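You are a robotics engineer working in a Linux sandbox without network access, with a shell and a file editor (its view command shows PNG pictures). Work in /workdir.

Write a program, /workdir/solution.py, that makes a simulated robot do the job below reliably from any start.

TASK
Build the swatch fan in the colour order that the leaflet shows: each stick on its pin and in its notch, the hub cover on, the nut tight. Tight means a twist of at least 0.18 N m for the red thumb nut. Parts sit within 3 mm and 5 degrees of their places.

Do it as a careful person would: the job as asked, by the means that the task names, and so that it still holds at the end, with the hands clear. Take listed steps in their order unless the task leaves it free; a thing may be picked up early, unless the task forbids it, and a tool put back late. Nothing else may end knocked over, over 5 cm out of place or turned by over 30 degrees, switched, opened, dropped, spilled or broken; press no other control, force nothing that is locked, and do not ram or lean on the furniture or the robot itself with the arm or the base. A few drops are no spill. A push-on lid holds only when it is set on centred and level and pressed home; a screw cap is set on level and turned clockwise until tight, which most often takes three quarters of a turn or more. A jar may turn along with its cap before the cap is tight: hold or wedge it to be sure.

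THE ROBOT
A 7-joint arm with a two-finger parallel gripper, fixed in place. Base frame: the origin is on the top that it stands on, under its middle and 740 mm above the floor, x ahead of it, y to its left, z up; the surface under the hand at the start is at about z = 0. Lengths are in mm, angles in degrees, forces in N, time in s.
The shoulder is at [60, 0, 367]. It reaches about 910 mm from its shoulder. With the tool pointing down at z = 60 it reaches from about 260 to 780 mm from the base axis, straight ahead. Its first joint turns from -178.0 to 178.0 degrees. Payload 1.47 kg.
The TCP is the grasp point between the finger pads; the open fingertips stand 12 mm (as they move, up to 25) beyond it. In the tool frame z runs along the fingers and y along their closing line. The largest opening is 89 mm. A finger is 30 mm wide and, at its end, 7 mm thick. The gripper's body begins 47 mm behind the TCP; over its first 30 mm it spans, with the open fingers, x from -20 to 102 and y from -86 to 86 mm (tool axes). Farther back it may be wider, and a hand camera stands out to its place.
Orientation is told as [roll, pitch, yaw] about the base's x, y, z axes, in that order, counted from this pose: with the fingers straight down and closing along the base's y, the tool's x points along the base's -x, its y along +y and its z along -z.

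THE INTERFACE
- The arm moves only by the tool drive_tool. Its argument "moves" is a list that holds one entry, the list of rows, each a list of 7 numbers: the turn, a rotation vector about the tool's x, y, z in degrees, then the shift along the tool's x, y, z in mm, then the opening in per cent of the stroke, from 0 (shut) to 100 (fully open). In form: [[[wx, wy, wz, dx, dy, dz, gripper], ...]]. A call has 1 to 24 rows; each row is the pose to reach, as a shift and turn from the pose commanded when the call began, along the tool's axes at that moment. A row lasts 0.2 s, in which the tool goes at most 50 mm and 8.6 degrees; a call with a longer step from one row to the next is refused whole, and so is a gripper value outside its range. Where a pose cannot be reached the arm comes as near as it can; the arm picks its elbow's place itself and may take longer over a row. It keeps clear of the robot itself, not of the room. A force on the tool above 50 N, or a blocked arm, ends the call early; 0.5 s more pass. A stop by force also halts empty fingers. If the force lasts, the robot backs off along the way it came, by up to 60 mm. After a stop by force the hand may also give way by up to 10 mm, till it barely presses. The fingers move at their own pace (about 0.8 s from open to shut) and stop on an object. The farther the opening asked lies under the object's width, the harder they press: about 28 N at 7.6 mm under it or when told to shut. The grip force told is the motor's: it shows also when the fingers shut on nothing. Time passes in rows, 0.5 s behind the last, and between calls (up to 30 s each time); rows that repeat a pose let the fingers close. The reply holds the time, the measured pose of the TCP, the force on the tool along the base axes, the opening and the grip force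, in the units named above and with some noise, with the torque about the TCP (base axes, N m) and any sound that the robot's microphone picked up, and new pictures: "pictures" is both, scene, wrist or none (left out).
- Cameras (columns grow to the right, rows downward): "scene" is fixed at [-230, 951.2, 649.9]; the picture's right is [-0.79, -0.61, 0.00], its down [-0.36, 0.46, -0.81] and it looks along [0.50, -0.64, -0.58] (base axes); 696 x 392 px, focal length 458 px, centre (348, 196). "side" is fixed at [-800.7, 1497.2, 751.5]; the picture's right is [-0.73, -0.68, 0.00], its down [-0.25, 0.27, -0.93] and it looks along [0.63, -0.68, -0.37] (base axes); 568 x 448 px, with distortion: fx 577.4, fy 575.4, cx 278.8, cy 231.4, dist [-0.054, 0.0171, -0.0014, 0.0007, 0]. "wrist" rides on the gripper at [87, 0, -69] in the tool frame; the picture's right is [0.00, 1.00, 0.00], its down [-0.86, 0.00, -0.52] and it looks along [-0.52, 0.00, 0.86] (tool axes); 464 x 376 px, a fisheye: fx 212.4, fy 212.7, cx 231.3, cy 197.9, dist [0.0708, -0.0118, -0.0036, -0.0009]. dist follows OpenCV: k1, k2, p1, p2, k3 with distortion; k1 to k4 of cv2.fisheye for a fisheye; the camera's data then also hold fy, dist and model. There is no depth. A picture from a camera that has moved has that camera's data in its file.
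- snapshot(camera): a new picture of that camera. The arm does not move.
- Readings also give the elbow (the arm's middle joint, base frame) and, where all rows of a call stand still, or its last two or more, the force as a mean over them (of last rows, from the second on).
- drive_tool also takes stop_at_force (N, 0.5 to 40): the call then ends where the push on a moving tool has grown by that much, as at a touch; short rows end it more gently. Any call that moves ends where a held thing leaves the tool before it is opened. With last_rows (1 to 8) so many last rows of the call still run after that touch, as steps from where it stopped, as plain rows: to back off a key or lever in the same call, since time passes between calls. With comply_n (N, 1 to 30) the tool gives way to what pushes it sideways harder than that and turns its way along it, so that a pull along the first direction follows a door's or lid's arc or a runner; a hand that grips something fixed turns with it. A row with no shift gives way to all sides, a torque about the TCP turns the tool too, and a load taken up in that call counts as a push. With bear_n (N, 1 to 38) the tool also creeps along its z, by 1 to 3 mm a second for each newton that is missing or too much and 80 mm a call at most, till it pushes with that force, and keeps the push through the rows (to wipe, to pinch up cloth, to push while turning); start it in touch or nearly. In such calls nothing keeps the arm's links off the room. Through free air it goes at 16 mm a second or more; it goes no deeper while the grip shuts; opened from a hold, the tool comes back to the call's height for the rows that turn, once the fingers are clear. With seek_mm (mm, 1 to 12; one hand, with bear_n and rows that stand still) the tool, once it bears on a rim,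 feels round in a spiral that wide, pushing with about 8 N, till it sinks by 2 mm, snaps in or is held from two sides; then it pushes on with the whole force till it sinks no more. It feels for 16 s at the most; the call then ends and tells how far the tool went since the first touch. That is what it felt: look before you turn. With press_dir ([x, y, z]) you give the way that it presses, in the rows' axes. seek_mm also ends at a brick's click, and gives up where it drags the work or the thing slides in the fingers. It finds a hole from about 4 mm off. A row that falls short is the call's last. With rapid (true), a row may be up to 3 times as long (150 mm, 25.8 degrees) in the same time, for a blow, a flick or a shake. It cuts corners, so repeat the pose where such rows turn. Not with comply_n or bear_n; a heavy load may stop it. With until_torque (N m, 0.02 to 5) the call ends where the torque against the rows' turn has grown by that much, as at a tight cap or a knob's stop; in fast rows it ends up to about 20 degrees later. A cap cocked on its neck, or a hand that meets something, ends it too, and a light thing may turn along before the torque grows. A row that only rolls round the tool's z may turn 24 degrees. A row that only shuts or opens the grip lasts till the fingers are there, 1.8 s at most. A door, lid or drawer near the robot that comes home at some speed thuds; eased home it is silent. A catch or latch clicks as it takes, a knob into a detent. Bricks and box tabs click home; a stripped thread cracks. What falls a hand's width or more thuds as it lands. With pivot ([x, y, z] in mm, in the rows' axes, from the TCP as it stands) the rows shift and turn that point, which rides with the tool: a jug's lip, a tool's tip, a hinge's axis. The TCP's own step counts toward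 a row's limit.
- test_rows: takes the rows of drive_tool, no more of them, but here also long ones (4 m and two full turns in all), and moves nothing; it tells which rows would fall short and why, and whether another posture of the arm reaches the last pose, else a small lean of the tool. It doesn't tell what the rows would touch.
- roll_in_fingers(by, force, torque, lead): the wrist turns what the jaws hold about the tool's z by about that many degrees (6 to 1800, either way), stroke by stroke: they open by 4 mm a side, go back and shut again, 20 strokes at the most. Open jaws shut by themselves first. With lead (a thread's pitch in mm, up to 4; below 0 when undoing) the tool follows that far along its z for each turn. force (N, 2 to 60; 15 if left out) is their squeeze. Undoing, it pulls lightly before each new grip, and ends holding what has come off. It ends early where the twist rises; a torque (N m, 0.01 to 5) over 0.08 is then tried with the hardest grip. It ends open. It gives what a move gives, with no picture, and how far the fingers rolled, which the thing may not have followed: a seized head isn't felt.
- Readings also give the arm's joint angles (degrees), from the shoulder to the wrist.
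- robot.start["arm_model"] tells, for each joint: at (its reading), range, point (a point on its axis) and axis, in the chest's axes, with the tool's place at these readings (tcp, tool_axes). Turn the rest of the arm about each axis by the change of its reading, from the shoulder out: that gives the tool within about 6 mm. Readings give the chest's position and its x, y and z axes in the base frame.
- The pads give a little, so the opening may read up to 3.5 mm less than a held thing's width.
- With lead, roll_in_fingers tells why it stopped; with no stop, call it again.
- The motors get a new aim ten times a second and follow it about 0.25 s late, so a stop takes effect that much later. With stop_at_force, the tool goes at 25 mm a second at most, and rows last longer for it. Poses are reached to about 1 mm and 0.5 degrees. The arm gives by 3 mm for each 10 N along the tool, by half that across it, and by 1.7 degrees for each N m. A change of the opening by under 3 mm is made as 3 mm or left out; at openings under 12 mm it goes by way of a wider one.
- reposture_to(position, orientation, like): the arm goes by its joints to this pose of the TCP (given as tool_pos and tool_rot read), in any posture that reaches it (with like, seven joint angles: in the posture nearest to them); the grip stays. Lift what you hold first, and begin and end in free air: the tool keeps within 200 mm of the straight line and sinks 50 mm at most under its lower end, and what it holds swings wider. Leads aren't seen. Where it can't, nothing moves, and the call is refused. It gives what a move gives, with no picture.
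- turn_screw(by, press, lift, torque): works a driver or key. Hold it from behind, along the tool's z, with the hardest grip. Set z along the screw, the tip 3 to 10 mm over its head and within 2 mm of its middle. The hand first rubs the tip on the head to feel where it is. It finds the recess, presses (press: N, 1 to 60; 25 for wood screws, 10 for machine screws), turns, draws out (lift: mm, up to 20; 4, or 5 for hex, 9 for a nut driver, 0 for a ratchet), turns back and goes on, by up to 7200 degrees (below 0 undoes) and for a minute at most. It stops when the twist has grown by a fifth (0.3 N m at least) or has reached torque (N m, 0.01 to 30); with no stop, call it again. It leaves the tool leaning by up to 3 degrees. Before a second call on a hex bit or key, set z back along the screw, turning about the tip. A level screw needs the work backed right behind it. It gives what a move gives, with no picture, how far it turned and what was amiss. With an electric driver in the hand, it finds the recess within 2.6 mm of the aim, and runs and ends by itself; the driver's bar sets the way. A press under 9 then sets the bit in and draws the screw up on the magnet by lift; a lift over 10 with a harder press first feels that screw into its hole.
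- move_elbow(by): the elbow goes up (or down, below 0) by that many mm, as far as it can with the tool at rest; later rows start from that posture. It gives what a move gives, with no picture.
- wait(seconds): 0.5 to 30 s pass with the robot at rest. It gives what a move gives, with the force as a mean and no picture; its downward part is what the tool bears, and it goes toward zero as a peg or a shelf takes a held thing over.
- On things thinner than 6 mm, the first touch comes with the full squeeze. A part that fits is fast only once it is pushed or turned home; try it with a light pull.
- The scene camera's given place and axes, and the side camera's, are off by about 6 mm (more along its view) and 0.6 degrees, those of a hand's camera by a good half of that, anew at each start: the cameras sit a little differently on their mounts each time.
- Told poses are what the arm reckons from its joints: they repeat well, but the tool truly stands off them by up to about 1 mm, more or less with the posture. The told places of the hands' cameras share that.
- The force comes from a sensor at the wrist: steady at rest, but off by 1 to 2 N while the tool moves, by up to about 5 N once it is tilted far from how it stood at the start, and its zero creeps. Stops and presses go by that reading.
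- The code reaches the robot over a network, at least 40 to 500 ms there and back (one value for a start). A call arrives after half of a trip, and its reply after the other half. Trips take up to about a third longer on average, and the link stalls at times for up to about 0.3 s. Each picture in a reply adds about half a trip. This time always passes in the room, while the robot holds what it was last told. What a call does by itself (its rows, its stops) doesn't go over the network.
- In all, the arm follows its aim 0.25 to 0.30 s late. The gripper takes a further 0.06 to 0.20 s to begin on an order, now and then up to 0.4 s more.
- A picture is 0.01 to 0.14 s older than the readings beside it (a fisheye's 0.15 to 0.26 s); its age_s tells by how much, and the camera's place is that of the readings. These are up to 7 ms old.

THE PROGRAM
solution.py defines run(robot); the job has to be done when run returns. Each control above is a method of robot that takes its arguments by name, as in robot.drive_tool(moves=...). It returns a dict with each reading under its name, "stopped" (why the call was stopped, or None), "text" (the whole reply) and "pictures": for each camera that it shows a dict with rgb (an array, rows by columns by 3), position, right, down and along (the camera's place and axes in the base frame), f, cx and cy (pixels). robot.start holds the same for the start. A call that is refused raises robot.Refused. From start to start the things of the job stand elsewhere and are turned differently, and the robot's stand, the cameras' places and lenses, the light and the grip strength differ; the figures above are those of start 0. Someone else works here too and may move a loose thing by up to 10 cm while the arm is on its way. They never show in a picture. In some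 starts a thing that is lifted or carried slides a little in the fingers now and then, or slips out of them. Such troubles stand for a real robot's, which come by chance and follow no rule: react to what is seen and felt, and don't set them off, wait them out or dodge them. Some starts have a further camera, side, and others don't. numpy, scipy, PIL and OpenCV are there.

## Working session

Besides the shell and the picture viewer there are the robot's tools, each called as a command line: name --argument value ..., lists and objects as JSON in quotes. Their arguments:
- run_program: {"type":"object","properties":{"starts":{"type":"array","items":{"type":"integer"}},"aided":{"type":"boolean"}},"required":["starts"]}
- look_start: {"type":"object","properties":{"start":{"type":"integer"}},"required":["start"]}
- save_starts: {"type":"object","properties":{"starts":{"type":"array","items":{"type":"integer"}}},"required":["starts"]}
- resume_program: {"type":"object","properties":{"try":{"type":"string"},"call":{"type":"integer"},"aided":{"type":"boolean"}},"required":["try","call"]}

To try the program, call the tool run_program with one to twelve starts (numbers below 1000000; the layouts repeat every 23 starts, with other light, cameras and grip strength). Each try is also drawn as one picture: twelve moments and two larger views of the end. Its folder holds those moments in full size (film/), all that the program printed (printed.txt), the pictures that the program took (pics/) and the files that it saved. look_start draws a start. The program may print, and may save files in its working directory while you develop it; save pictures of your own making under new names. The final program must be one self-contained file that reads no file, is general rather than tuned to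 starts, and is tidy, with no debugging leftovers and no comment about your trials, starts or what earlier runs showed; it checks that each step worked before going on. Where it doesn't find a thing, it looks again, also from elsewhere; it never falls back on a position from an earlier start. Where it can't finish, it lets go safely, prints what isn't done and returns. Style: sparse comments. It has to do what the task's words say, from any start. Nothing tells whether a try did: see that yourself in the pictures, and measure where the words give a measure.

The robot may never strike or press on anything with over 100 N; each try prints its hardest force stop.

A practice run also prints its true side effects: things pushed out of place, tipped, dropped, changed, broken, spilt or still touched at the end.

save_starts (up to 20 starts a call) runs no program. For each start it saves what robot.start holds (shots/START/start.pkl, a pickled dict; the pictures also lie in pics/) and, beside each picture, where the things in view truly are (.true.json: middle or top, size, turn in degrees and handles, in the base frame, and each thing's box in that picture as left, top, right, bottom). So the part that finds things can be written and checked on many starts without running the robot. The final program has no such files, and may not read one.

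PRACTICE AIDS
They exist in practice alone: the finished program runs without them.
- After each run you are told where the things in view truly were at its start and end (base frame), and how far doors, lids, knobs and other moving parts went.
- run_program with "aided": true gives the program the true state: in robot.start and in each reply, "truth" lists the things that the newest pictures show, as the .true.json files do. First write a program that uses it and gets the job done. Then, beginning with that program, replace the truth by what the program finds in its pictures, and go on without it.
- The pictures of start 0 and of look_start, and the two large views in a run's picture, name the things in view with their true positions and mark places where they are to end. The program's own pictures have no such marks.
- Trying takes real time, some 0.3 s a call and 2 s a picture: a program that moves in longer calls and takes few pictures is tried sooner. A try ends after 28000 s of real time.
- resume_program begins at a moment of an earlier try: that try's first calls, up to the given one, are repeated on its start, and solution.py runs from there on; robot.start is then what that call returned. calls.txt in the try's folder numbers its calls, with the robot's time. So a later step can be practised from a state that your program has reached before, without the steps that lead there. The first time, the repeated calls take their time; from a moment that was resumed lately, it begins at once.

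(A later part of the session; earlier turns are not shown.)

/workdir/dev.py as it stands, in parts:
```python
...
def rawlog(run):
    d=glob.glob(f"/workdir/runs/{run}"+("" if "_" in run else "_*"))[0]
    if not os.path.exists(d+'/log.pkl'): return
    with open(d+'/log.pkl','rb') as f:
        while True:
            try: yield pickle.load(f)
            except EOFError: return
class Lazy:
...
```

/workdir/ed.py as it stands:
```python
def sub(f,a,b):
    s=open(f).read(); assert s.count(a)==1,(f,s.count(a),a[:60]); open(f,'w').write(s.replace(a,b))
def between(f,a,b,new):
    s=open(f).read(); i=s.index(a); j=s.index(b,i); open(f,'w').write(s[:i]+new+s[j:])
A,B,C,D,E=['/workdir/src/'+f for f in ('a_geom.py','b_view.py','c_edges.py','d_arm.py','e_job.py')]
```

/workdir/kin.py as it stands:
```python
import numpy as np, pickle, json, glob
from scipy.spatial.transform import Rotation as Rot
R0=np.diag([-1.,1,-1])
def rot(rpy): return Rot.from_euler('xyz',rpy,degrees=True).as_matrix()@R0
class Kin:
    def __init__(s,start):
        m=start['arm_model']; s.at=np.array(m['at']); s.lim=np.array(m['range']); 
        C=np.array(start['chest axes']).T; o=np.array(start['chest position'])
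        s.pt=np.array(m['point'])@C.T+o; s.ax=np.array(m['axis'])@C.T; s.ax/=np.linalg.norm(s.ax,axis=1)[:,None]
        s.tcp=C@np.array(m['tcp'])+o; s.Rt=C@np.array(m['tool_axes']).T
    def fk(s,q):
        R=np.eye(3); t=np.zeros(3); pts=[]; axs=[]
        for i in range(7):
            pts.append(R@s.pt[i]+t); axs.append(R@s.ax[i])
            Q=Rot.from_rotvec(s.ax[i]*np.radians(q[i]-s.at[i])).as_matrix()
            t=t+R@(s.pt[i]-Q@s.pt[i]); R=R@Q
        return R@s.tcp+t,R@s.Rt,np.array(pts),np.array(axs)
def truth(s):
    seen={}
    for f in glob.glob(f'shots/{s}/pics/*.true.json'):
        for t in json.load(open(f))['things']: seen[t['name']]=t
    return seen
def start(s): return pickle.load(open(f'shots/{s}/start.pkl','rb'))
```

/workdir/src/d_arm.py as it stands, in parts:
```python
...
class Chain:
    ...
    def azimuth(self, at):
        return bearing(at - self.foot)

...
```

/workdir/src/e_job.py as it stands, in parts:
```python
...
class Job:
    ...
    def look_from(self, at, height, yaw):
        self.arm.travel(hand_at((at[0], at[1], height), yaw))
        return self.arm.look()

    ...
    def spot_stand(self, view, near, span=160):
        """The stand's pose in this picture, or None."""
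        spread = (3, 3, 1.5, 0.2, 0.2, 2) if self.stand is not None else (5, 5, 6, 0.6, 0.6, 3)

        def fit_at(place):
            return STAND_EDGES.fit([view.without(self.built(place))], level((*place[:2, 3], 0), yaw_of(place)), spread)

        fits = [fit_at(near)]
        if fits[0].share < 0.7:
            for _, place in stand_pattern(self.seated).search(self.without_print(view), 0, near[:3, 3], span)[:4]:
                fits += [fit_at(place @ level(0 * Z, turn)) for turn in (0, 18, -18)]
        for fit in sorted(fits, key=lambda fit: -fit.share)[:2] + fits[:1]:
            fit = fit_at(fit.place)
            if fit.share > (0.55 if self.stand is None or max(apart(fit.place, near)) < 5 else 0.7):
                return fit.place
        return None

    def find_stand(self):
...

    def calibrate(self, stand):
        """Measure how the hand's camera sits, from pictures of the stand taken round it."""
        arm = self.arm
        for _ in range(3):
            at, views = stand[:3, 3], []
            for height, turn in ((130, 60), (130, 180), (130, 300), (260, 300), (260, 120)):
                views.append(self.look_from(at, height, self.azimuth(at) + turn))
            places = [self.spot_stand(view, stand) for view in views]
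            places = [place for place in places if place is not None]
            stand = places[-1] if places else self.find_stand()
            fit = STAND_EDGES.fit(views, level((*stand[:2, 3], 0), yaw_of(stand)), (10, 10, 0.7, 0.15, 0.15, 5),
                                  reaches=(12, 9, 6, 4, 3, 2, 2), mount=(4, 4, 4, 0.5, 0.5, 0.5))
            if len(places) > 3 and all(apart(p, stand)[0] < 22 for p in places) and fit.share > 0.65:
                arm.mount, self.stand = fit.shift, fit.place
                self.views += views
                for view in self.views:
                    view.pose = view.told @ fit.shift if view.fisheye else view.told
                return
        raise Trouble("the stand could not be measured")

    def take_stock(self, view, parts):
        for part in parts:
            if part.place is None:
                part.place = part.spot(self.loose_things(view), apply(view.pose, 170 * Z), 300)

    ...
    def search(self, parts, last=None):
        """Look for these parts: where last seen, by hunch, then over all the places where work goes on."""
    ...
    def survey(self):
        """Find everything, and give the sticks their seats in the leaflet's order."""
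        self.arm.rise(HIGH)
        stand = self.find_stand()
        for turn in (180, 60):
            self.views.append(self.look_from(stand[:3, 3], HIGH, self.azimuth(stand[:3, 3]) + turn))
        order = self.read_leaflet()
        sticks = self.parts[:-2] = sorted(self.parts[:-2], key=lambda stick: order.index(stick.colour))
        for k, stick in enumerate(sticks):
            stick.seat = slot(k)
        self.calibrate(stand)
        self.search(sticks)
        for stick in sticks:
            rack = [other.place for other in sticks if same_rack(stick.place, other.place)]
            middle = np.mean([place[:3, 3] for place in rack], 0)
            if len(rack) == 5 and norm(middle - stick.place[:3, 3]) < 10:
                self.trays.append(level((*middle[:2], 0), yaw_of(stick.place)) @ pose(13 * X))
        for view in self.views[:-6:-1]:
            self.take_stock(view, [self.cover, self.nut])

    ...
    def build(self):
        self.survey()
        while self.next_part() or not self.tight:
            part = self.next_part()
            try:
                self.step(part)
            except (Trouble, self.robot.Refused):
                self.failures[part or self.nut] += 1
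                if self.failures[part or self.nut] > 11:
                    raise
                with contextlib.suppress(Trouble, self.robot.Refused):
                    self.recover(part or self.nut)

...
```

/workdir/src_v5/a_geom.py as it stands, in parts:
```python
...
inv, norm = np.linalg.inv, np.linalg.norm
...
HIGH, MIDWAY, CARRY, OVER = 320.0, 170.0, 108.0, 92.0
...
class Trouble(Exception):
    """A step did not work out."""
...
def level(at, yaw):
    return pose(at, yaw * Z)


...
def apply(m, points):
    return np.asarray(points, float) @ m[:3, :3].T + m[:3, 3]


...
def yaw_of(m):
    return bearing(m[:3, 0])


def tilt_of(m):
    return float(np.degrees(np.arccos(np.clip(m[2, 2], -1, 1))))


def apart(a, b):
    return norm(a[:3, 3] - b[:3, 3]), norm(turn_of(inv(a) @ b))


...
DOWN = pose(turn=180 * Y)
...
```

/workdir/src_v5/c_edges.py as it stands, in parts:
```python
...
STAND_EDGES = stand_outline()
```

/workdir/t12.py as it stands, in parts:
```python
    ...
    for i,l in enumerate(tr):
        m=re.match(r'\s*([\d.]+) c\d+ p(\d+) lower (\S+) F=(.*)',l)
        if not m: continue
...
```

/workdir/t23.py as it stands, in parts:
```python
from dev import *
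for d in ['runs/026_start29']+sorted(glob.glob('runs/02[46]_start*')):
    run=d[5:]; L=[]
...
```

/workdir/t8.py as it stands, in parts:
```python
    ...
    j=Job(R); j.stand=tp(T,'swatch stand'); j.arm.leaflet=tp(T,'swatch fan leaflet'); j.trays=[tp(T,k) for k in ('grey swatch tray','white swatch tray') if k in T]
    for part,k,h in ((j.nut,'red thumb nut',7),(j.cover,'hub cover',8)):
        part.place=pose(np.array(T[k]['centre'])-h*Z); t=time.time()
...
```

```bash
cd /workdir && python - <<'E'
from ed import *
between(E,'    def calibrate(self, stand):','    def take_stock','''    def calibrate(self, stand, shots):
        """Measure the stand and how the hand's camera sits, from pictures taken at these heights and turns."""
        arm = self.arm
        for _ in range(3):
            at = stand[:3, 3]
            views = [self.look_from(at, height, self.azimuth(at) + turn) for height, turn in shots]
            places = [place for place in (self.spot_stand(view, stand) for view in views) if place is not None]
            stand = places[-1] if places else self.find_stand()
            fit = STAND_EDGES.fit(views, level((*stand[:2, 3], 0), yaw_of(stand)), (10, 10, 0.7, 0.15, 0.15, 5),
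                                  reaches=(12, 9, 6, 4, 3, 2, 2), mount=(4, 4, 7, 0.5, 0.5, 0.5))
            if len(places) >= len(views) - 1 and all(apart(p, stand)[0] < 25 for p in places) and fit.share > 0.65:
                arm.mount, self.stand = arm.mount @ fit.shift, fit.place
                self.views += views
                for view in self.views:
                    view.pose = view.told @ arm.mount if view.fisheye else view.told
                return
        raise Trouble("the stand could not be measured")

''')
sub(E,'''        stand = self.find_stand()
        for turn in (180, 60):
            self.views.append(self.look_from(stand[:3, 3], HIGH, self.azimuth(stand[:3, 3]) + turn))
''','''        self.calibrate(self.find_stand(), [(HIGH, 300), (HIGH, 180), (HIGH, 60)])
''')
sub(E,"        self.calibrate(stand)\n","        self.calibrate(self.stand, [(130, 60), (130, 180), (130, 300), (260, 300), (260, 120)])\n")
sub(E,"else (5, 5, 6, 0.6, 0.6, 3)","else (5, 5, 8, 0.6, 0.6, 3)")
sub(E,'''        self.survey()
        while''','''        try:
            self.survey()
        except (Trouble, self.robot.Refused):
            self.survey()
        while''')
E
grep -h "size_up [01]" runs/02[0-9]*/trace.txt | wc -l; for f in runs/0[12]*/trace.txt; do awk -v f=$f -F'[][]' '/size_up [01]/{split($2,a,","); if (a[3]>3.5||a[3]<-3.5||a[5]>4||a[5]<-4||a[1]>3.5||a[1]<-3.5) print f,$0}' $f; done | cut -c6-120 | head -40
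```

```text
1755
011_start16/trace.txt  502.0 c273 p77 fit size_up 0.68 [-0.2, -0.0, 5.6, 0.6, 0.3, -0.0]
011_start16/trace.txt  502.0 c273 p77 fit size_up 0.25 [1.9, -0.2, 5.0, 1.1, -6.3, 0.0]
011_start16/trace.txt  502.0 c273 p77 fit size_up 0.91 [-3.6, 0.1, 0.6, 0.3, 1.0, -0.0]
011_start16/trace.txt  502.0 c273 p77 fit size_up 0.68 [-4.1, -0.0, 5.6, 0.6, 0.3, -0.0]
011_start16/trace.txt  502.0 c273 p77 fit size_up 0.26 [2.0, 0.1, -0.1, 0.2, -6.0, 0.0]
011_start16/trace.txt  502.0 c273 p77 fit size_up 0.18 [2.4, -0.2, 4.5, 0.3, -6.2, 0.0]
011_start16/trace.txt  502.0 c273 p77 fit size_up 0.23 [-3.3, 0.4, 0.3, -0.2, 4.5, 0.0]
011_start16/trace.txt  502.0 c273 p77 fit size_up 0.91 [-7.5, 0.1, 5.5, 0.3, 0.9, -0.0]
011_start16/trace.txt  502.0 c273 p77 fit size_up 0.28 [2.0, -0.4, 2.7, 0.9, -7.3, 0.0]
011_start16/trace.txt  502.0 c273 p77 fit size_up 0.15 [-6.7, 0.2, 0.1, 0.0, 9.3, 0.0]
011_start16/trace.txt  502.0 c273 p77 fit size_up 0.20 [-4.8, 0.1, 4.3, 0.1, 6.2, -0.0]
011_start16/trace.txt  605.2 c333 p97 fit size_up 0.63 [-0.1, -0.0, 4.8, 1.4, -0.5, 0.0]
011_start16/trace.txt  605.2 c333 p97 fit size_up 0.65 [3.8, -0.1, -0.1, 1.4, -0.5, 0.0]
011_start16/trace.txt  605.2 c333 p97 fit size_up 0.36 [3.4, -0.3, 4.6, 1.9, -3.4, 0.0]
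011_start16/trace.txt  605.2 c333 p97 fit size_up 0.88 [-3.6, 0.2, -0.1, 0.9, 0.0, -0.0]
011_start16/trace.txt  605.2 c333 p97 fit size_up 0.68 [-4.1, -0.0, 4.8, 1.4, -0.5, 0.0]
011_start16/trace.txt  605.2 c333 p97 fit size_up 0.23 [4.0, 0.4, -0.2, 0.5, -4.1, 0.0]
011_start16/trace.txt  605.2 c333 p97 fit size_up 0.32 [2.9, 0.3, 3.7, 0.5, -12.2, 0.0]
011_start16/trace.txt  605.2 c333 p97 fit size_up 0.23 [-2.3, 0.4, -0.5, 0.5, 4.3, -0.0]
011_start16/trace.txt  605.2 c333 p97 fit size_up 0.88 [-7.6, 0.2, 4.8, 0.9, 0.0, 0.0]
011_start16/trace.txt  605.2 c333 p97 fit size_up 0.33 [4.5, 0.3, 0.6, 0.8, -7.3, 0.0]
011_start16/trace.txt  605.2 c333 p97 fit size_up 0.07 [1.9, -0.8, -4.0, -1.3, 1.9, 0.0]
011_start16/trace.txt  605.2 c333 p97 fit size_up 0.12 [-2.8, 0.5, -1.4, 0.4, 12.5, -0.0]
011_start16/trace.txt  605.2 c333 p97 fit size_up 0.21 [-7.1, 0.2, 4.0, 0.9, 3.8, -0.0]
012_start16/trace.txt  467.6 c31 p7 fit size_up 0.70 [1.9, -0.1, 3.8, 0.0, -1.3, 0.0]
012_start16/trace.txt  467.6 c31 p7 fit size_up 0.65 [4.0, -0.1, 0.4, -0.0, 2.0, 0.0]
012_start16/trace.txt  467.6 c31 p7 fit size_up 0.67 [-1.8, -0.1, 3.6, 0.1, -1.6, 0.0]
012_start16/trace.txt  467.6 c31 p7 fit size_up 0.22 [-0.8, 0.4, -0.1, -0.2, -5.3, -0.0]
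012_start16/trace.txt  467.6 c31 p7 fit size_up 0.17 [0.8, 0.4, 2.7, -0.2, -4.8, -0.0]
012_start16/trace.txt  467.6 c31 p7 fit size_up 0.44 [3.1, -0.1, -1.4, 0.3, 10.1, -0.0]
012_start16/trace.txt  467.6 c31 p7 fit size_up 0.65 [-5.6, -0.1, 3.4, 0.1, -1.8, 0.0]
012_start16/trace.txt  467.6 c31 p7 fit size_up 0.22 [3.0, 0.4, 1.0, -0.3, -5.1, -0.0]
012_start16/trace.txt  467.6 c31 p7 fit size_up 0.23 [-4.4, -0.2, -1.1, -0.3, 3.2, 0.0]
012_start16/trace.txt  467.6 c31 p7 fit size_up 0.36 [0.2, 0.6, -3.1, -0.2, 9.8, 0.0]
012_start16/trace.txt  467.6 c31 p7 fit size_up 0.19 [2.3, 0.7, -4.2, 1.1, 23.1, -0.0]
012_start16/trace.txt  470.2 c33 p8 fit size_up 0.70 [1.2, 0.0, 4.1, 0.2, -1.9, 0.0]
012_start16/trace.txt  470.2 c33 p8 fit size_up 0.62 [3.6, 0.0, 0.5, 0.2, 1.1, -0.0]
012_start16/trace.txt  470.2 c33 p8 fit size_up 0.70 [-2.4, 0.0, 3.8, 0.2, -2.3, 0.0]
012_start16/trace.txt  470.2 c33 p8 fit size_up 0.07 [-6.6, 0.4, 1.0, 0.4, 4.4, -0.0]
012_start16/trace.txt  470.2 c33 p8 fit size_up 0.19 [5.4, 1.8, -1.4, -0.2, 1.3, 0.0]
```

```bash
cd /workdir && cat > t24.py <<'E'
from dev import *
# true slides: truth height/tilt of the held part against the pose at the pick
for d in sorted(glob.glob('runs/02[0-9]_start*')):
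    run=d[5:]; first=None; out=[]; n=0
    for i,e in enumerate(rawlog(run)):
        l=Lazy(e)
        if l.held is None: first=None; continue
        if l.tag!='size_up': continue
        if first is None: first=l.held; n+=1
        else: continue
        p=l.tool@first; c=apply(p,(57,0,3) if l.width<15 else (0,0,8) if l.width>25.8 else (0,0,7))
        ts=[t for t in l.truth.values() if t['centre'][2]>55 and norm(np.array(t['centre'])-c)<30]
        if not ts: continue
        t=ts[0]; dz=t['centre'][2]-c[2]
        if abs(dz)>2.2 or abs(t.get('tilt',0)-tilt_of(p))>2.5: out.append((t['name'].split()[0],l.reply['t'],round(dz,1),t.get('tilt')))
    print(run,n,out)
E
python t24.py | sed 's/np.float64//g'
```

```text
020_start0 12 [('yellow', 176.9, (-3.3), 3)]
020_start2 12 [('teal', 219.7, (0.7), 3), ('red', 448.5, (-3.3), 0)]
021_start1 12 []
021_start10 12 []
021_start11 4 []
021_start13 12 []
021_start3 12 []
021_start4 12 []
021_start5 13 [('red', 648.0, (-2.6), 0)]
021_start7 12 [('red', 487.8, (-2.5), 0)]
022_start11 13 [('pink', 395.7, (-2.7), 3)]
022_start12 12 [('red', 506.3, (-3.4), 0)]
022_start14 0 []
022_start15 12 []
022_start17 12 []
022_start18 15 [('brown', 950.6, (2.2), 3)]
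022_start19 18 [('red', 998.5, (-4.4), 0)]
022_start20 29 [('hub', 480.5, (-5.0), 0)]
022_start22 9 [('yellow', 186.2, (-2.7), 3)]
022_start6 12 []
022_start8 14 [('orange', 134.1, (-1.5), 3), ('yellow', 168.1, (-2.1), 3), ('blue', 271.6, (-2.3), 3), ('brown', 370.3, (0.1), 4)]
022_start9 12 [('red', 485.2, (-2.2), 0)]
023_start15 10 []
023_start8 11 [('blue', 298.4, (-0.8), 3)]
024_start11 0 []
024_start14 0 []
024_start18 0 []
024_start19 0 []
024_start20 0 []
024_start22 0 []
024_start28 0 []
024_start29 0 []
024_start30 0 []
024_start31 0 []
024_start4 0 []
024_start8 0 []
026_start29 0 []
026_start32 0 []
026_start33 0 []
026_start34 0 []
026_start35 0 []
026_start36 0 []
026_start38 0 []
026_start39 0 []
026_start40 0 []
026_start44 0 []
026_start53 0 []
026_start8 0 []
```

```bash
cd /workdir && sed -i "s/l.tag!='size_up'/l.tag not in('size_up','bring_over')/; s/02\[0-9\]_start/02[4-9]_start/" t24.py && python t24.py | sed 's/np.float64//g'; grep -n "size_up" runs/020_start0/trace.txt | awk -F'[][]' '{split($2,a,","); if (a[3]>2.5||a[3]<-2.5||a[5]>4||a[5]<-4) print $0}' | head -8
```

```text
024_start11 12 [('orange', 162.2, (-2.3), 2), ('teal', 287.7, (-2.9), 2), ('purple', 360.9, (-2.4), 2)]
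024_start14 12 [('red', 113.9, (0.7), 3), ('yellow', 193.6, (-2.7), 3), ('red', 569.9, (-2.7), 0)]
024_start18 12 []
024_start19 12 [('red', 526.2, (-2.6), 0)]
024_start20 12 []
024_start22 12 [('yellow', 187.9, (-1.7), 3)]
024_start28 12 [('red', 599.5, (-2.5), 0)]
024_start29 0 []
024_start30 12 [('red', 472.7, (-2.8), 0)]
024_start31 12 [('yellow', 171.2, (-3.1), 2), ('pink', 347.3, (-2.5), 2), ('red', 489.3, (-2.8), 0)]
024_start4 12 [('red', 486.0, (-2.7), 4)]
024_start8 15 [('green', 219.6, (-2.2), 2), ('teal', 250.4, (-2.4), 1), ('purple', 323.1, (-1.8), 3), ('brown', 379.7, (-2.3), 2)]
026_start29 0 []
026_start32 12 []
026_start33 12 [('pink', 356.7, (-2.2), 2)]
026_start34 12 []
026_start35 12 [('blue', 276.6, (0.2), 3), ('purple', 314.1, (-2.6), 3)]
026_start36 12 [('teal', 238.0, (-2.8), 3), ('red', 500.4, (-2.2), 0)]
026_start38 12 [('red', 439.2, (-2.5), 1)]
026_start39 12 []
026_start40 12 []
026_start44 12 [('red', 103.8, (0.1), 4), ('red', 455.2, (-2.3), 0)]
026_start53 12 [('red', 533.2, (-2.3), 0)]
026_start8 12 [('green', 207.6, (-2.8), 2)]
279: 515.3 c260 p75 fit size_up 0.80 [0.4, 0.5, 4.1, 0.2, -1.0, 0.0]
282: 515.3 c260 p75 fit size_up 0.77 [-3.3, 0.5, 3.8, 0.2, -1.2, 0.0]
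283: 515.3 c260 p75 fit size_up 0.73 [-7.0, 0.4, 3.5, 0.2, -1.4, 0.0]
```

```bash
cd /workdir && cat > t25.py <<'E'
from dev import *
import re
for d in sorted(glob.glob('runs/02[46]_start*')):
    run=d[5:]; tr=open(d+'/trace.txt').read()
    if 'pick thumb nut' not in tr: continue
    a=tr.index('===== hub cover'); s=tr[a:]
    spot=re.findall(r'spot thumb nut \[(.*?)\]',s)[-1].split(',')[2]
    pk=re.search(r'fit pick (\S+) \[(.*?)\]',s); held=re.search(r'held \[(.*?)\]',s)[1].split(',')[:3]
    su=[x.split(',')[:3:2] for x in re.findall(r'size_up \S+ \[(.*?)\]',s)]
    L=[Lazy(e) for e in rawlog(run)][-9:]
    e=[l for l in L if l.held is not None and 'red thumb nut' in l.truth and l.truth['red thumb nut']['centre'][2]>55]
    tt=[np.round(apply(DOWN@inv(l.tool),np.array(l.truth['red thumb nut']['centre'])-7*Z),1).tolist() for l in e]
    print(run[4:],'spot z',spot,'pick',pk[1],pk[2].split(',')[2],'held',held,su,'true',tt[-1:], 'lower',re.findall(r'lower (\S+)',s),re.findall(r'coax (.*)',s))
E
python t25.py | tr -d "' "
```

```text
start11spotz6.3pick1.00-0.9held[-3.0,0.0,-30.6][[0.9,-0.9],[0.5,-0.5]]true[[-3.0,-0.3,-32.5]]lower[5.8][]
start14spotz7.1pick0.93-1.2held[0.2,-0.1,-27.3][[1.0,-2.2],[-0.0,0.3]]true[[0.7,-0.4,-29.5]]lower[5.6][]
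start18spotz6.7pick0.97-1.1held[-1.0,-0.0,-29.1][[1.8,-2.2],[-0.3,0.6]]true[[-1.0,0.3,-31.2]]lower[5.5][]
start19spotz8.1pick0.92-1.8held[-8.1,-0.0,-28.8][[0.4,-0.8],[-0.4,-0.3]]true[[-7.1,-0.7,-31.3]]lower[1.2][]
start20spotz3.8pick0.82-2.3held[0.4,-0.1,-28.3][[0.3,-1.2],[0.5,-0.2]]true[[1.1,-0.1,-29.5]]lower[0.2][]
start22spotz7.9pick0.98-1.2held[-0.3,-0.0,-28.3][[1.4,-1.9],[-0.2,-0.1]]true[[1.2,-1.1,-31.2]]lower[0.2][]
start28spotz6.9pick1.00-1.1held[-0.1,0.0,-27.9][[1.0,-1.6],[0.3,-0.4]]true[[1.5,-0.8,-29.5]]lower[0.5][]
start30spotz7.1pick1.00-1.3held[-0.8,-0.0,-29.4][[1.2,-1.4],[0.1,-0.2]]true[[0.7,-0.3,-31.6]]lower[0.6][]
start31spotz6.3pick1.00-0.9held[-2.6,0.1,-30.1][[0.7,-0.5],[-0.0,-0.4]]true[[-2.7,0.0,-31.4]]lower[0.6][]
start4spotz5.9pick0.97-0.5held[-3.7,-0.0,-30.7][[-1.9,-1.3],[0.6,-0.1]]true[[-6.0,0.3,-32.8]]lower[0.6][]
start32spotz5.9pick0.97-0.1held[-4.0,-0.0,-30.4][[1.2,-0.5],[0.7,-0.6]]true[[-3.3,-0.2,-32.2]]lower[0.3][]
start33spotz5.2pick1.00-0.2held[-5.5,0.0,-31.1][[0.6,-0.4],[2.5,-1.0]]true[[-4.7,0.1,-32.8]]lower[6.2][4.7->-1.6seek]
start34spotz6.8pick0.97-1.2held[-2.7,-0.0,-29.8][[1.0,-0.8],[0.3,-0.3]]true[[-2.0,-0.0,-32.2]]lower[0.4][]
start35spotz6.0pick0.98-0.4held[-0.9,-0.1,-28.2][[1.2,-1.1],[-0.3,-0.1]]true[[-0.1,0.7,-30.3]]lower[0.6][]
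start36spotz7.1pick1.00-0.7held[0.2,0.0,-28.6][[0.8,-1.4],[0.5,-0.2]]true[[0.7,-1.1,-30.4]]lower[0.7][]
start38spotz5.8pick0.88-0.6held[-3.6,-0.0,-30.6][[0.2,-0.4],[0.8,-0.2]]true[[-2.4,0.3,-32.2]]lower[7.7][6.2->0.3seek]
start39spotz6.2pick0.99-0.5held[-3.2,-0.1,-31.4][[0.8,-0.9],[0.6,-0.2]]true[[-2.4,-0.5,-32.9]]lower[0.5][]
start40spotz7.3pick0.95-1.9held[-5.6,0.0,-31.7][[0.3,-0.8],[0.5,-0.0]]true[[-5.0,0.4,-34.2]]lower[5.8][4.3->-1.1push]
start44spotz7.0pick0.92-0.8held[0.2,-0.0,-28.5][[1.1,-0.9],[0.6,-0.6]]true[[1.8,-0.1,-30.8]]lower[0.4][]
start53spotz6.7pick1.00-0.8held[-1.6,-0.0,-29.5][[0.4,-0.2],[0.2,-0.5]]true[[-1.8,-0.5,-30.1]]lower[0.4][]
start8spotz6.1pick1.00-0.9held[-2.4,-0.0,-30.1][[0.4,-0.7],[1.1,-0.4]]true[[-2.2,-0.4,-31.5]]lower[6.1][4.6->-1.6seek]
```

```bash
cd /workdir; ls; wc -l src/*; cat mk.sh; cat src/a_geom.py src/b_view.py
```

```text
ba0.pkl
ba0.py
ba15.pkl
col.pkl
dev.py
ed.py
exp1.py
held.pkl
kin.py
leaf.npy
leaf0.py
lib0.py
lib1.py
m0.png
m1.png
mk.sh
mont.py
pics
pre.pkl
quick.py
reach_tab.py
resume.py
runs
shots
show_truth.py
solution.py
src
src_v5
start0
summ.sh
t1.py
t10.py
t11.py
t12.py
t13.py
t14.py
t15.py
t16.py
t17.py
t18.py
t19.py
t2.py
t20.py
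t21.py
t22.py
t23.py
t24.py
t25.py
t3.py
t4.py
t5.py
t6.py
t7.py
t8.py
t9.py
t_coarse.py
t_fit.py
t_ik.py
tab.py
tail.py
vis.py
x1.py
x2.py
  144 src/a_geom.py
  305 src/b_view.py
  142 src/c_edges.py
  209 src/d_arm.py
  658 src/e_job.py
 1458 total
#!/bin/bash
cd /workdir; python - "$@" <<'P'
import sys
fs=['src/a_geom.py','src/b_view.py','src/c_edges.py','src/d_arm.py']+sys.argv[1:]
open('solution.py','w').write('\n\n'.join(open(f).read() for f in fs))
P
"""Build the swatch fan: read the leaflet, set the ten sticks, then the cover and the nut.

Lengths are in mm and angles in degrees. A pose is a 4 x 4 matrix.
"""
import collections
import contextlib
import copy
import itertools

import cv2
import numpy as np
from scipy.ndimage import gaussian_filter1d, maximum_filter
from scipy.optimize import linear_sum_assignment
from scipy.spatial.transform import Rotation

inv, norm = np.linalg.inv, np.linalg.norm
X, Y, Z = np.eye(3)

BASE_TOP, HUB_TOP, EAR_TOP, STUD_TOP = 12.0, 22.0, 29.5, 54.0
HUB_RADIUS, PIN_CIRCLE, NOTCH_IN, NOTCH_OUT = 52.0, 44.0, 108.0, 118.0
SLOTS = 171.0 - 18.0 * np.arange(10)
STICK_THICK, STICK_HALF, RAIL_TOP, TRAY_FLOOR = 4.0, 5.35, 14.0, 4.0
NAIL_X = [85.0, 88.0, 92.0, 100.0, 106.0, 111.0, 116.0, 121.0]
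NAIL_HALF = [6.0, 8.3, 9.0, 9.1, 8.6, 7.0, 4.0, 0.0]
TRAY_LONG, TRAY_WIDE, TRAY_RIM = 130.0, 100.0, 17.0
COVER_RADIUS, COVER_HEIGHT, BOSS_RADIUS = 50.0, 16.0, 14.0
BOSS_TOP = HUB_TOP + STICK_THICK + COVER_HEIGHT
NUT_RADIUS, NUT_HEIGHT, LEAD_IN, PITCH = 12.7, 14.0, 6.0, 1.0
TIGHT, TWIST = 0.18, 0.26
LEAFLET_LEAN, LEAFLET_TOP = 30.0, 265.0
HIGH, MIDWAY, CARRY, OVER = 320.0, 170.0, 108.0, 92.0
MM_PER_CENT = 0.888
PLATE, POST = np.array([(-138.0, -142.0, -50.0), (138.0, 216.0, 100.0)]), (-95.0, 165.0)
EASY_POSTURES = np.array([(-180, -35, -35, 30, -70, -180, -180), (180, 180, 35, 168, 70, 180, 180)])

WHITE, WOOD, WINE, BRASS = (225, 223, 220), (205, 175, 135), (115, 50, 48), (175, 140, 60)
COLOURS = {
    "red": (193, 46, 52), "orange": (225, 133, 58), "yellow": (220, 198, 57),
    "green": (84, 169, 81), "teal": (43, 183, 190), "blue": (67, 93, 189),
    "purple": (128, 66, 170), "pink": (232, 146, 186), "brown": (119, 77, 58),
    "black": (50, 50, 49),
}


class Trouble(Exception):
    """A step did not work out."""


# ---------------------------------------------------------------- geometry

def wrap(angle):
    return (angle + 180.0) % 360.0 - 180.0


def heading(angle):
    a = np.radians(angle)
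    return np.stack([np.cos(a), np.sin(a), 0 * a], -1)


def bearing(v):
    return float(np.degrees(np.arctan2(v[1], v[0])))


def pose(at=(0, 0, 0), turn=(0, 0, 0)):
    """The pose with its origin at `at`, turned by the rotation vector `turn`."""
    m = np.eye(4)
    m[:3, :3] = cv2.Rodrigues(np.radians(np.asarray(turn, float)))[0]
    m[:3, 3] = at
    return m


def level(at, yaw):
    return pose(at, yaw * Z)


def lifted(place, height):
    return pose(height * Z) @ place


def at_height(place, z):
    return lifted(place, z - place[2, 3])


def apply(m, points):
    return np.asarray(points, float) @ m[:3, :3].T + m[:3, 3]


def turn_of(m):
    return Rotation.from_matrix(m[:3, :3]).as_rotvec(degrees=True)


def yaw_of(m):
    return bearing(m[:3, 0])


def tilt_of(m):
    return float(np.degrees(np.arccos(np.clip(m[2, 2], -1, 1))))


def apart(a, b):
    return norm(a[:3, 3] - b[:3, 3]), norm(turn_of(inv(a) @ b))


def box(xs, ys, zs):
    return np.array(list(itertools.product(xs, ys, zs)), float)


def ring(radius, z=0.0, count=24):
    return radius * heading(np.arange(count) * 360.0 / count) + z * Z


def line(a, b, count):
    return np.linspace(a, b, count + 1, dtype=float)


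def frame(long, wide, z, count):
    corners = [(long, wide, z), (-long, wide, z), (-long, -wide, z), (long, -wide, z)]
    return np.vstack([line(corners[i - 1], corners[i], count)[1:] for i in range(4)])


DOWN = pose(turn=180 * Y)


def hand_at(at, yaw):
    """The tool pointing down, its camera looking toward `yaw`."""
    return level(at, yaw) @ DOWN


def tool_pose(reply):
    m = pose(reply["tool_pos"])
    m[:3, :3] = Rotation.from_euler("xyz", reply["tool_rot"], degrees=True).as_matrix()
    return m @ DOWN


def fingertip(width):
    """How far the fingertips stand beyond the TCP at this opening."""
    return 25.4 - (width - 17.0) ** 2 / 410.0


def slot(k):
    """The place of stick k in the stand's frame."""
    return level(PIN_CIRCLE * heading(SLOTS[k]) + HUB_TOP * Z, SLOTS[k])


# ---------------------------------------------------------------- pictures

def tone(rgb):
    """Red-green, yellow-blue and lightness; a cast or a change of exposure only shifts them."""
    rgb = np.asarray(rgb, np.float32)
    r, g, b = np.moveaxis(rgb, -1, 0)
    total = r + g + b + 40
    return np.stack([(r - g) / total, (g - b) / total, 0.25 * np.log(total)], -1)


def pick(image, uv, how=cv2.INTER_LINEAR):
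    flat = np.clip(uv.reshape(-1, 2), -9, 9999).astype(np.float32)
    grid = np.pad(flat, ((0, -len(flat) % 256), (0, 0))).reshape(-1, 256, 2)
    out = cv2.remap(image, grid, None, how).reshape(grid.shape[0] * 256, -1)
    return out[:len(flat)].reshape(uv.shape[:-1] + image.shape[2:])


def camera_pose(picture):
    m = pose(picture["position"])
    axes = np.array([picture["right"], picture["down"], picture["along"]]).T
    m[:3, :3] = Rotation.from_matrix(axes).as_matrix()
    return m


class View:
    """A picture, its camera, and the mask of the pixels that show the room."""

    def __init__(self, picture):
        self.rgb = np.asarray(picture["rgb"], np.float32)
        self.told = self.pose = camera_pose(picture)
        self.focal = np.array([picture["f"], picture.get("fy", picture["f"])])
        self.middle = np.array([picture["cx"], picture["cy"]])
        self.dist = picture.get("dist")
        self.fisheye = picture.get("model") == "fisheye"
        self.mask = np.zeros(self.rgb.shape[:2], np.uint8)
        self.mask[2:-2, 2:-2] = 1
        if self.fisheye:
            v, u = np.indices(self.mask.shape)
            self.mask[np.hypot(u - self.middle[0], v - self.middle[1]) > 226] = 0
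        self.light = 255 * (self.rgb / 255) ** 2.2
        self.tones = tone(cv2.GaussianBlur(self.rgb, (0, 0), 0.7))
        lit = self.rgb.min(2) * self.mask * (self.rgb.max(2) < 250)
        self.white = np.median(self.tones[lit >= np.percentile(lit, 96)], 0)

    def project(self, points, camera=None):
        x, y, z = np.moveaxis(apply(inv(self.pose if camera is None else camera), points), -1, 0)
        if self.fisheye:
            r = np.maximum(np.hypot(x, y), 1e-9)
            t = np.minimum(np.arctan2(r, z), 1.5)
            scale = t * np.polyval([*self.dist[::-1], 1], t * t) / r
            u, v = x * scale, y * scale
        else:
            u, v = (np.clip(c / np.maximum(z, 1e-3), -1.5, 1.5) for c in (x, y))
            if self.dist is not None:
                k1, k2, p1, p2, k3 = self.dist
                r2 = u * u + v * v
                scale = np.polyval([k3, k2, k1, 1], r2)
                u, v = (u * scale + 2 * p1 * u * v + p2 * (r2 + 2 * u * u),
                        v * scale + 2 * p2 * u * v + p1 * (r2 + 2 * v * v))
        return np.stack([u, v], -1) * self.focal + self.middle

    def shows(self, uv):
        return pick(self.mask, uv, cv2.INTER_NEAREST) > 0

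    def sample(self, points):
        uv = self.project(points)
        return pick(self.tones, uv), self.shows(uv)

    def without(self, bodies):
        """The same view with these convex bodies (each a set of points) masked."""
        view = copy.copy(self)
        view.mask = self.mask.copy()
        for body in bodies:
            hull = cv2.convexHull(np.round(self.project(body)).astype(np.int32))
            cv2.fillConvexPoly(view.mask, hull, 0)
        return view


def hand_bodies(width):
    """What of the hand its own camera sees, in the tool frame."""
    tip, half = fingertip(width), width / 2
    bodies = [box((-20, 26), (y, y + 26), (-45, -90)) for y in range(-52, 52, 26)]
    for side in (-1, 1):
        bodies += [box((-16, 16), side * np.array([half - 0.8, half + 8.5]), (tip + 2, tip - 20)),
                   box((-17, 17), side * np.array([half - 0.8, half + 16]), (tip - 14, tip - 50)),
                   box((-19, 19), side * np.array([half + 2, half + 26]), (tip - 36, tip - 62)),
                   box((-19, 19), side * np.array([half + 2, half + 55]), (tip - 54, tip - 75))]
    return bodies


def stick_bodies(place):
    return [apply(place, box((x, x + 32), (-7, 7), (0, 4))) for x in (-8, 22, 52)] + [
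        apply(place, box((82, 121), (-10.5, 10.5), (0, 5)))]


def cover_bodies(place):
    return [apply(place, np.vstack([ring(COVER_RADIUS + 2), ring(BOSS_RADIUS, COVER_HEIGHT)]))]


def nut_bodies(place, radius=NUT_RADIUS + 2):
    return [apply(place, np.vstack([ring(radius, z) for z in (0, NUT_HEIGHT)]))]


# ---------------------------------------------------------------- finding things roughly

class Pattern:
    """A thing as coloured spots: (points, colour, weight) each.

    The first, `size` in radius, is what catches the eye against the colour of the second.
    """

    def __init__(self, spots, size, yaw_step):
        self.points = np.vstack([np.atleast_2d(p) for p, _, _ in spots])
        counts = [len(np.atleast_2d(p)) for p, _, _ in spots]
        self.tones = np.repeat([tone(c) for _, c, _ in spots], counts, 0)
        self.weights = np.repeat([w / n for (_, _, w), n in zip(spots, counts)], counts)
        self.eye = np.atleast_2d(spots[0][0]).mean(0)
        self.ground, self.contrast = tone(spots[1][1]) - tone(WHITE), tone(spots[0][1]) - tone(spots[1][1])
        self.size, self.yaw_step = size, yaw_step

    def score(self, view, places, z):
        """The correlation with the picture at each place: rows of the eye's x, y and the yaw."""
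        a = np.radians(places[:, 2:])
        x, y = (self.points - self.eye)[:, :2].T
        points = np.stack(np.broadcast_arrays(
            places[:, :1] + np.cos(a) * x - np.sin(a) * y,
            places[:, 1:2] + np.sin(a) * x + np.cos(a) * y, self.points[:, 2] + z), -1)
        seen, shown = view.sample(points)
        w = (shown * self.weights)[..., None]
        total = w.sum(1, keepdims=True) + 1e-9
        seen, want = (t - (w * t).sum(1, keepdims=True) / total for t in (seen, self.tones))
        both, first, second = ((w * p * q).sum((1, 2)) for p, q in ((seen, want), (seen, seen), (want, want)))
        share = total[:, 0, 0] / self.weights.sum()
        return both / np.sqrt((first + 0.03 * second) * second + 1e-12) * np.minimum(1, share / 0.8)

    def seeds(self, view, z, near, span, count):
        step = self.size / 3
        axis = np.arange(-span, span, step)
        grid = np.stack(np.broadcast_arrays(near[0] + axis[:, None], near[1] + axis, self.eye[2] + z), -1)
        seen, shown = view.sample(grid)
        tint, contrast = (t * [1, 1, 0.4] for t in (seen - view.white - self.ground, self.contrast))
        share = np.clip(tint @ contrast / (contrast @ contrast), 0, 1.2)
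        off = ((tint - share[..., None] * contrast) ** 2).sum(-1)
        like = (np.minimum(share, 1) * np.exp(-off / (0.15 * contrast @ contrast + 0.003)) * shown).astype(np.float32)
        blob = cv2.GaussianBlur(like, (0, 0), 1.7) - 0.9 * cv2.GaussianBlur(like, (0, 0), 5)
        peaks = np.argwhere((blob == maximum_filter(blob, 5)) & (blob > 0.02))
        peaks = peaks[np.argsort(-blob[tuple(peaks.T)])[:count]]
        return grid[tuple(peaks.T)][:, :2]

    def climb(self, view, place, z):
        moves = box(*[(0, -1, 1)] * 2, (0, -1, 1) if self.yaw_step < 360 else (0,))
        step = np.array([self.size / 3, self.size / 3, self.yaw_step / 2])
        for _ in range(24):
            scores = self.score(view, place + moves * step, z)
            best = int(scores.argmax())
            place = place + moves[best] * step
            step = step if best else step / 2
            if step[0] < 0.25:
                break
        return float(scores[best]), place

    def search(self, view, z=0.0, near=(0, 0), span=900.0, count=12):
        """Likely poses with their scores, the best first."""
        yaws = np.arange(0.0, 360.0, self.yaw_step)
        nudges = np.vstack([np.zeros(3), ring(self.size / 3.5, 0, 6)])
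        tries = []
        for seed in self.seeds(view, z, near, span, count):
            places = np.c_[np.tile(seed, (len(yaws), 1)), yaws][:, None] + nudges
            scores = self.score(view, places.reshape(-1, 3), z).reshape(len(yaws), -1)
            best = scores.max(1)
            tops = np.flatnonzero(best == maximum_filter(best, 3, mode="wrap"))
            tries += [(best[i], places[i, scores[i].argmax()]) for i in tops[np.argsort(-best[tops])[:4]]]
        found = [self.climb(view, p, z) for _, p in sorted(tries, key=lambda t: -t[0])[:8]]
        return [(s, level((x, y, z), yaw) @ pose(-self.eye * [1, 1, 0]))
                for s, (x, y, yaw) in sorted(found, key=lambda t: -t[0])]


def disc(radius, z=0.0):
    return np.vstack([ring(radius * r, z, n) for r, n in ((0.35, 5), (0.8, 11))])


def stand_pattern(seated=()):
    """The stand with these parts on it."""
    covered = any(part.colour is None for part in seated)
    sticks = [part for part in seated if part.colour]
    free = np.array([a for a in SLOTS if all(abs(wrap(a - yaw_of(stick.seat))) > 1 for stick in sticks)])
    return Pattern([
        (np.vstack([disc(40, HUB_TOP), 48 * heading(np.arange(190.0, 351.0, 20.0)) + HUB_TOP * Z]), BRASS if covered else WINE, 1.0),
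        (np.vstack([r * heading(np.arange(-30.0, 211.0, 12.0)) for r in (64, 94)]) + BASE_TOP * Z, WHITE, 1.5),
        (113 * heading(np.r_[free, free - 3, free + 3, SLOTS[[0, -1]] + (4.5, -4.5)]) + HUB_TOP * Z, WINE, 0.1 + 0.09 * len(free)),
        (113 * heading(SLOTS[1:] + 9) + BASE_TOP * Z, (185, 180, 178), 0.3),
        (box((-112, 112), (-12, -28, -44), (BASE_TOP,)), WHITE, 0.4),
        (np.vstack([box(range(-110, 111, 20), (-72,), (0,)), 145 * heading(np.r_[SLOTS + 9, 0, free])]), WOOD, 0.8),
        *((apply(stick.seat, nail_points()[::3]), COLOURS[stick.colour], 0.1) for stick in sticks),
    ], 50, 6)


def nail_half(x):
    return np.interp(x, NAIL_X, NAIL_HALF)


def nail_points():
    return np.array([(x, s * nail_half(x), 4) for x in (88, 92, 96, 100, 104, 108, 112, 115)
                     for s in (-0.75, -0.4, 0.4, 0.75)])


def stick_pattern(colour):
    around = [(x, s * (nail_half(x) + 3), 3) for x in (88, 94, 100, 106, 110, 114, 118) for s in (-1, 1)]
    return Pattern([
        (nail_points(), COLOURS[colour], 1.0),
        (around + [(123, 0, 3)], (190, 183, 175), 1.0),
        (box([*range(6, 42, 5), *range(62, 82, 4)], (-3, 0, 3), (4,)), WHITE, 1.0),
        (box(range(20, 68, 6), (-9, 9), (2,)), (165, 158, 150), 0.6),
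    ], 10, 6)


def cover_pattern():
    return Pattern([(np.vstack([disc(50, 3), ring(46, 3)]), BRASS, 1.2), (ring(55, 1), WHITE, 1.0)], 45, 360)


def nut_pattern():
    return Pattern([(np.vstack([ring(9.5, z, 10) for z in (4, 10, 14)]), (170, 45, 45), 1.0),
                    (ring(22, 7), (190, 180, 170), 1.0)], 13, 360)


def on_sheet(points):
    """From right and up on the leaflet to its frame, whose origin is the middle of its lower edge."""
    points = np.asarray(points, float)
    lean = np.radians(LEAFLET_LEAN)
    return points[..., :1] * X + points[..., 1:2] * np.array([0, np.sin(lean), np.cos(lean)])


PLAN_MIDDLE, PRINT_SHADE = np.array([133.7, 49.3, 0]), 0.05


def leaflet_pattern():
    ochre, paper, grey = (160, 120, 55), (190, 180, 175), (145, 132, 125)
    lower = np.arange(-190, 191, 20)
    spots = [
        (PLAN_MIDDLE + np.vstack([ring(10, 0, 8), ring(15.5, 0, 12)]), ochre, 1.0),
        (PLAN_MIDDLE + box((-41, -26, 26, 41), (-5, -17), (0,)), grey, 0.5),
        (PLAN_MIDDLE + ring(2, 0, 4), (115, 45, 40), 0.3),
        (PLAN_MIDDLE + np.vstack([70 * heading(SLOTS[1:-1]), box(range(-50, 51, 20), (-29,), (0,))]), paper, 1.0),
        (box(range(75, 195, 8), (132, 138), (0,)), (115, 108, 105), 0.3),
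        ((-2, 62, 0) + ring(12, 0, 10), ochre, 0.6),
        ((-135, 60, 0) + ring(14, 0, 10), ochre, 0.5),
        ((-123, 130, 0) + ring(6, 0, 6), (95, 35, 32), 0.3),
        ((-133.5, 187, 0) + disc(21), (75, 38, 38), 0.5),
        (np.vstack([(u, 176, 0) + disc(16) for u in (6, 132.5)]), (130, 88, 85), 0.4),
        (np.vstack([box(lower, (16,), (0,)), box((-50, -25, 0, 25, 50), (130,), (0,)),
                    box((-66, 66), (30, 60, 100, 160, 185), (0,))]), paper, 2.0),
    ]
    return Pattern([(on_sheet(p), c, w) for p, c, w in spots], 20, 4)


LEAFLET = leaflet_pattern()


def leaflet_bodies(place):
    return [apply(place, on_sheet(box(np.linspace(u, u + 105, 3), np.linspace(0, 305, 5), (0,))))
            for u in range(-210, 210, 105)]


def colour_gaps(tint):
    """How far a tone, taken against white, lies from each of the colours, however vivid the camera is."""
    known = tone(list(COLOURS.values())) - tone(WHITE)
    return np.min([norm((known * [gain, gain, min(gain, 1) ** 0.5] - tint) * [1, 1, 0.5], axis=1)
                   for gain in (0.6, 0.7, 0.85, 1.0, 1.15, 1.3)], 0)


def nail_gaps(view, stick):
    """The gaps of a stick's nail, taken where it does not gleam and against the handle next to it."""
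    samples = [view.sample(apply(stick, points)) for points in (nail_points(), box(range(62, 82, 3), (-3, 0, 3), (4,)))]
    if min(shown.mean() for _, shown in samples) < 0.4:
        return np.full(len(COLOURS), np.inf)
    nail, handle = (seen[shown] for seen, shown in samples)
    matt = nail[np.argsort(nail[:, 2])[:len(nail) // 2]]
    return colour_gaps(np.median(matt, 0) - np.r_[view.white[:2], np.median(handle[:, 2])])


def read_order(view, leaflet):
    """The colours of the leaflet's view from above, left to right; None if they aren't plain."""
    gaps = []
    for angle in SLOTS:
        around = PLAN_MIDDLE + apply(level((0, 0, 0), angle), box(range(52, 60), range(-7, 8), (0,)))
        seen, shown = view.sample(apply(leaflet, on_sheet(around)))
        if shown.mean() < 0.9:
            return None
        seen = seen[np.argsort(seen[:, 2])]
        gaps.append(colour_gaps(np.median(seen[:25], 0) - np.median(seen[-25:], 0) + PRINT_SHADE * Z))
    gaps = np.array(gaps)
    rows, names = linear_sum_assignment(gaps)
    plain = gaps[rows, names].max() < 0.13 and (gaps.argmin(1) == names).sum() >= 8
    return [list(COLOURS)[i] for i in names] if plain else None


def nut_height(view, stand):
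    """The height on the stud at which the nut best covers what is red there, or None."""
    heights = np.arange(BOSS_TOP - 3, STUD_TOP + 3, 0.5)
    around, *covered = (view.mask > view.without(bodies).mask for bodies in [
        nut_bodies(lifted(stand, BOSS_TOP - 3), 18) + nut_bodies(lifted(stand, STUD_TOP + 3), 18),
        *(nut_bodies(lifted(stand, z), NUT_RADIUS) for z in heights)])
    red = around & ((view.tones - view.white) @ [1, -1, 0] > 0.05)
    overlaps = [(red & area).sum() / ((red | area).sum() + 1) for area in covered]
    return heights[np.argmax(overlaps)] if max(overlaps) > 0.65 else None
```

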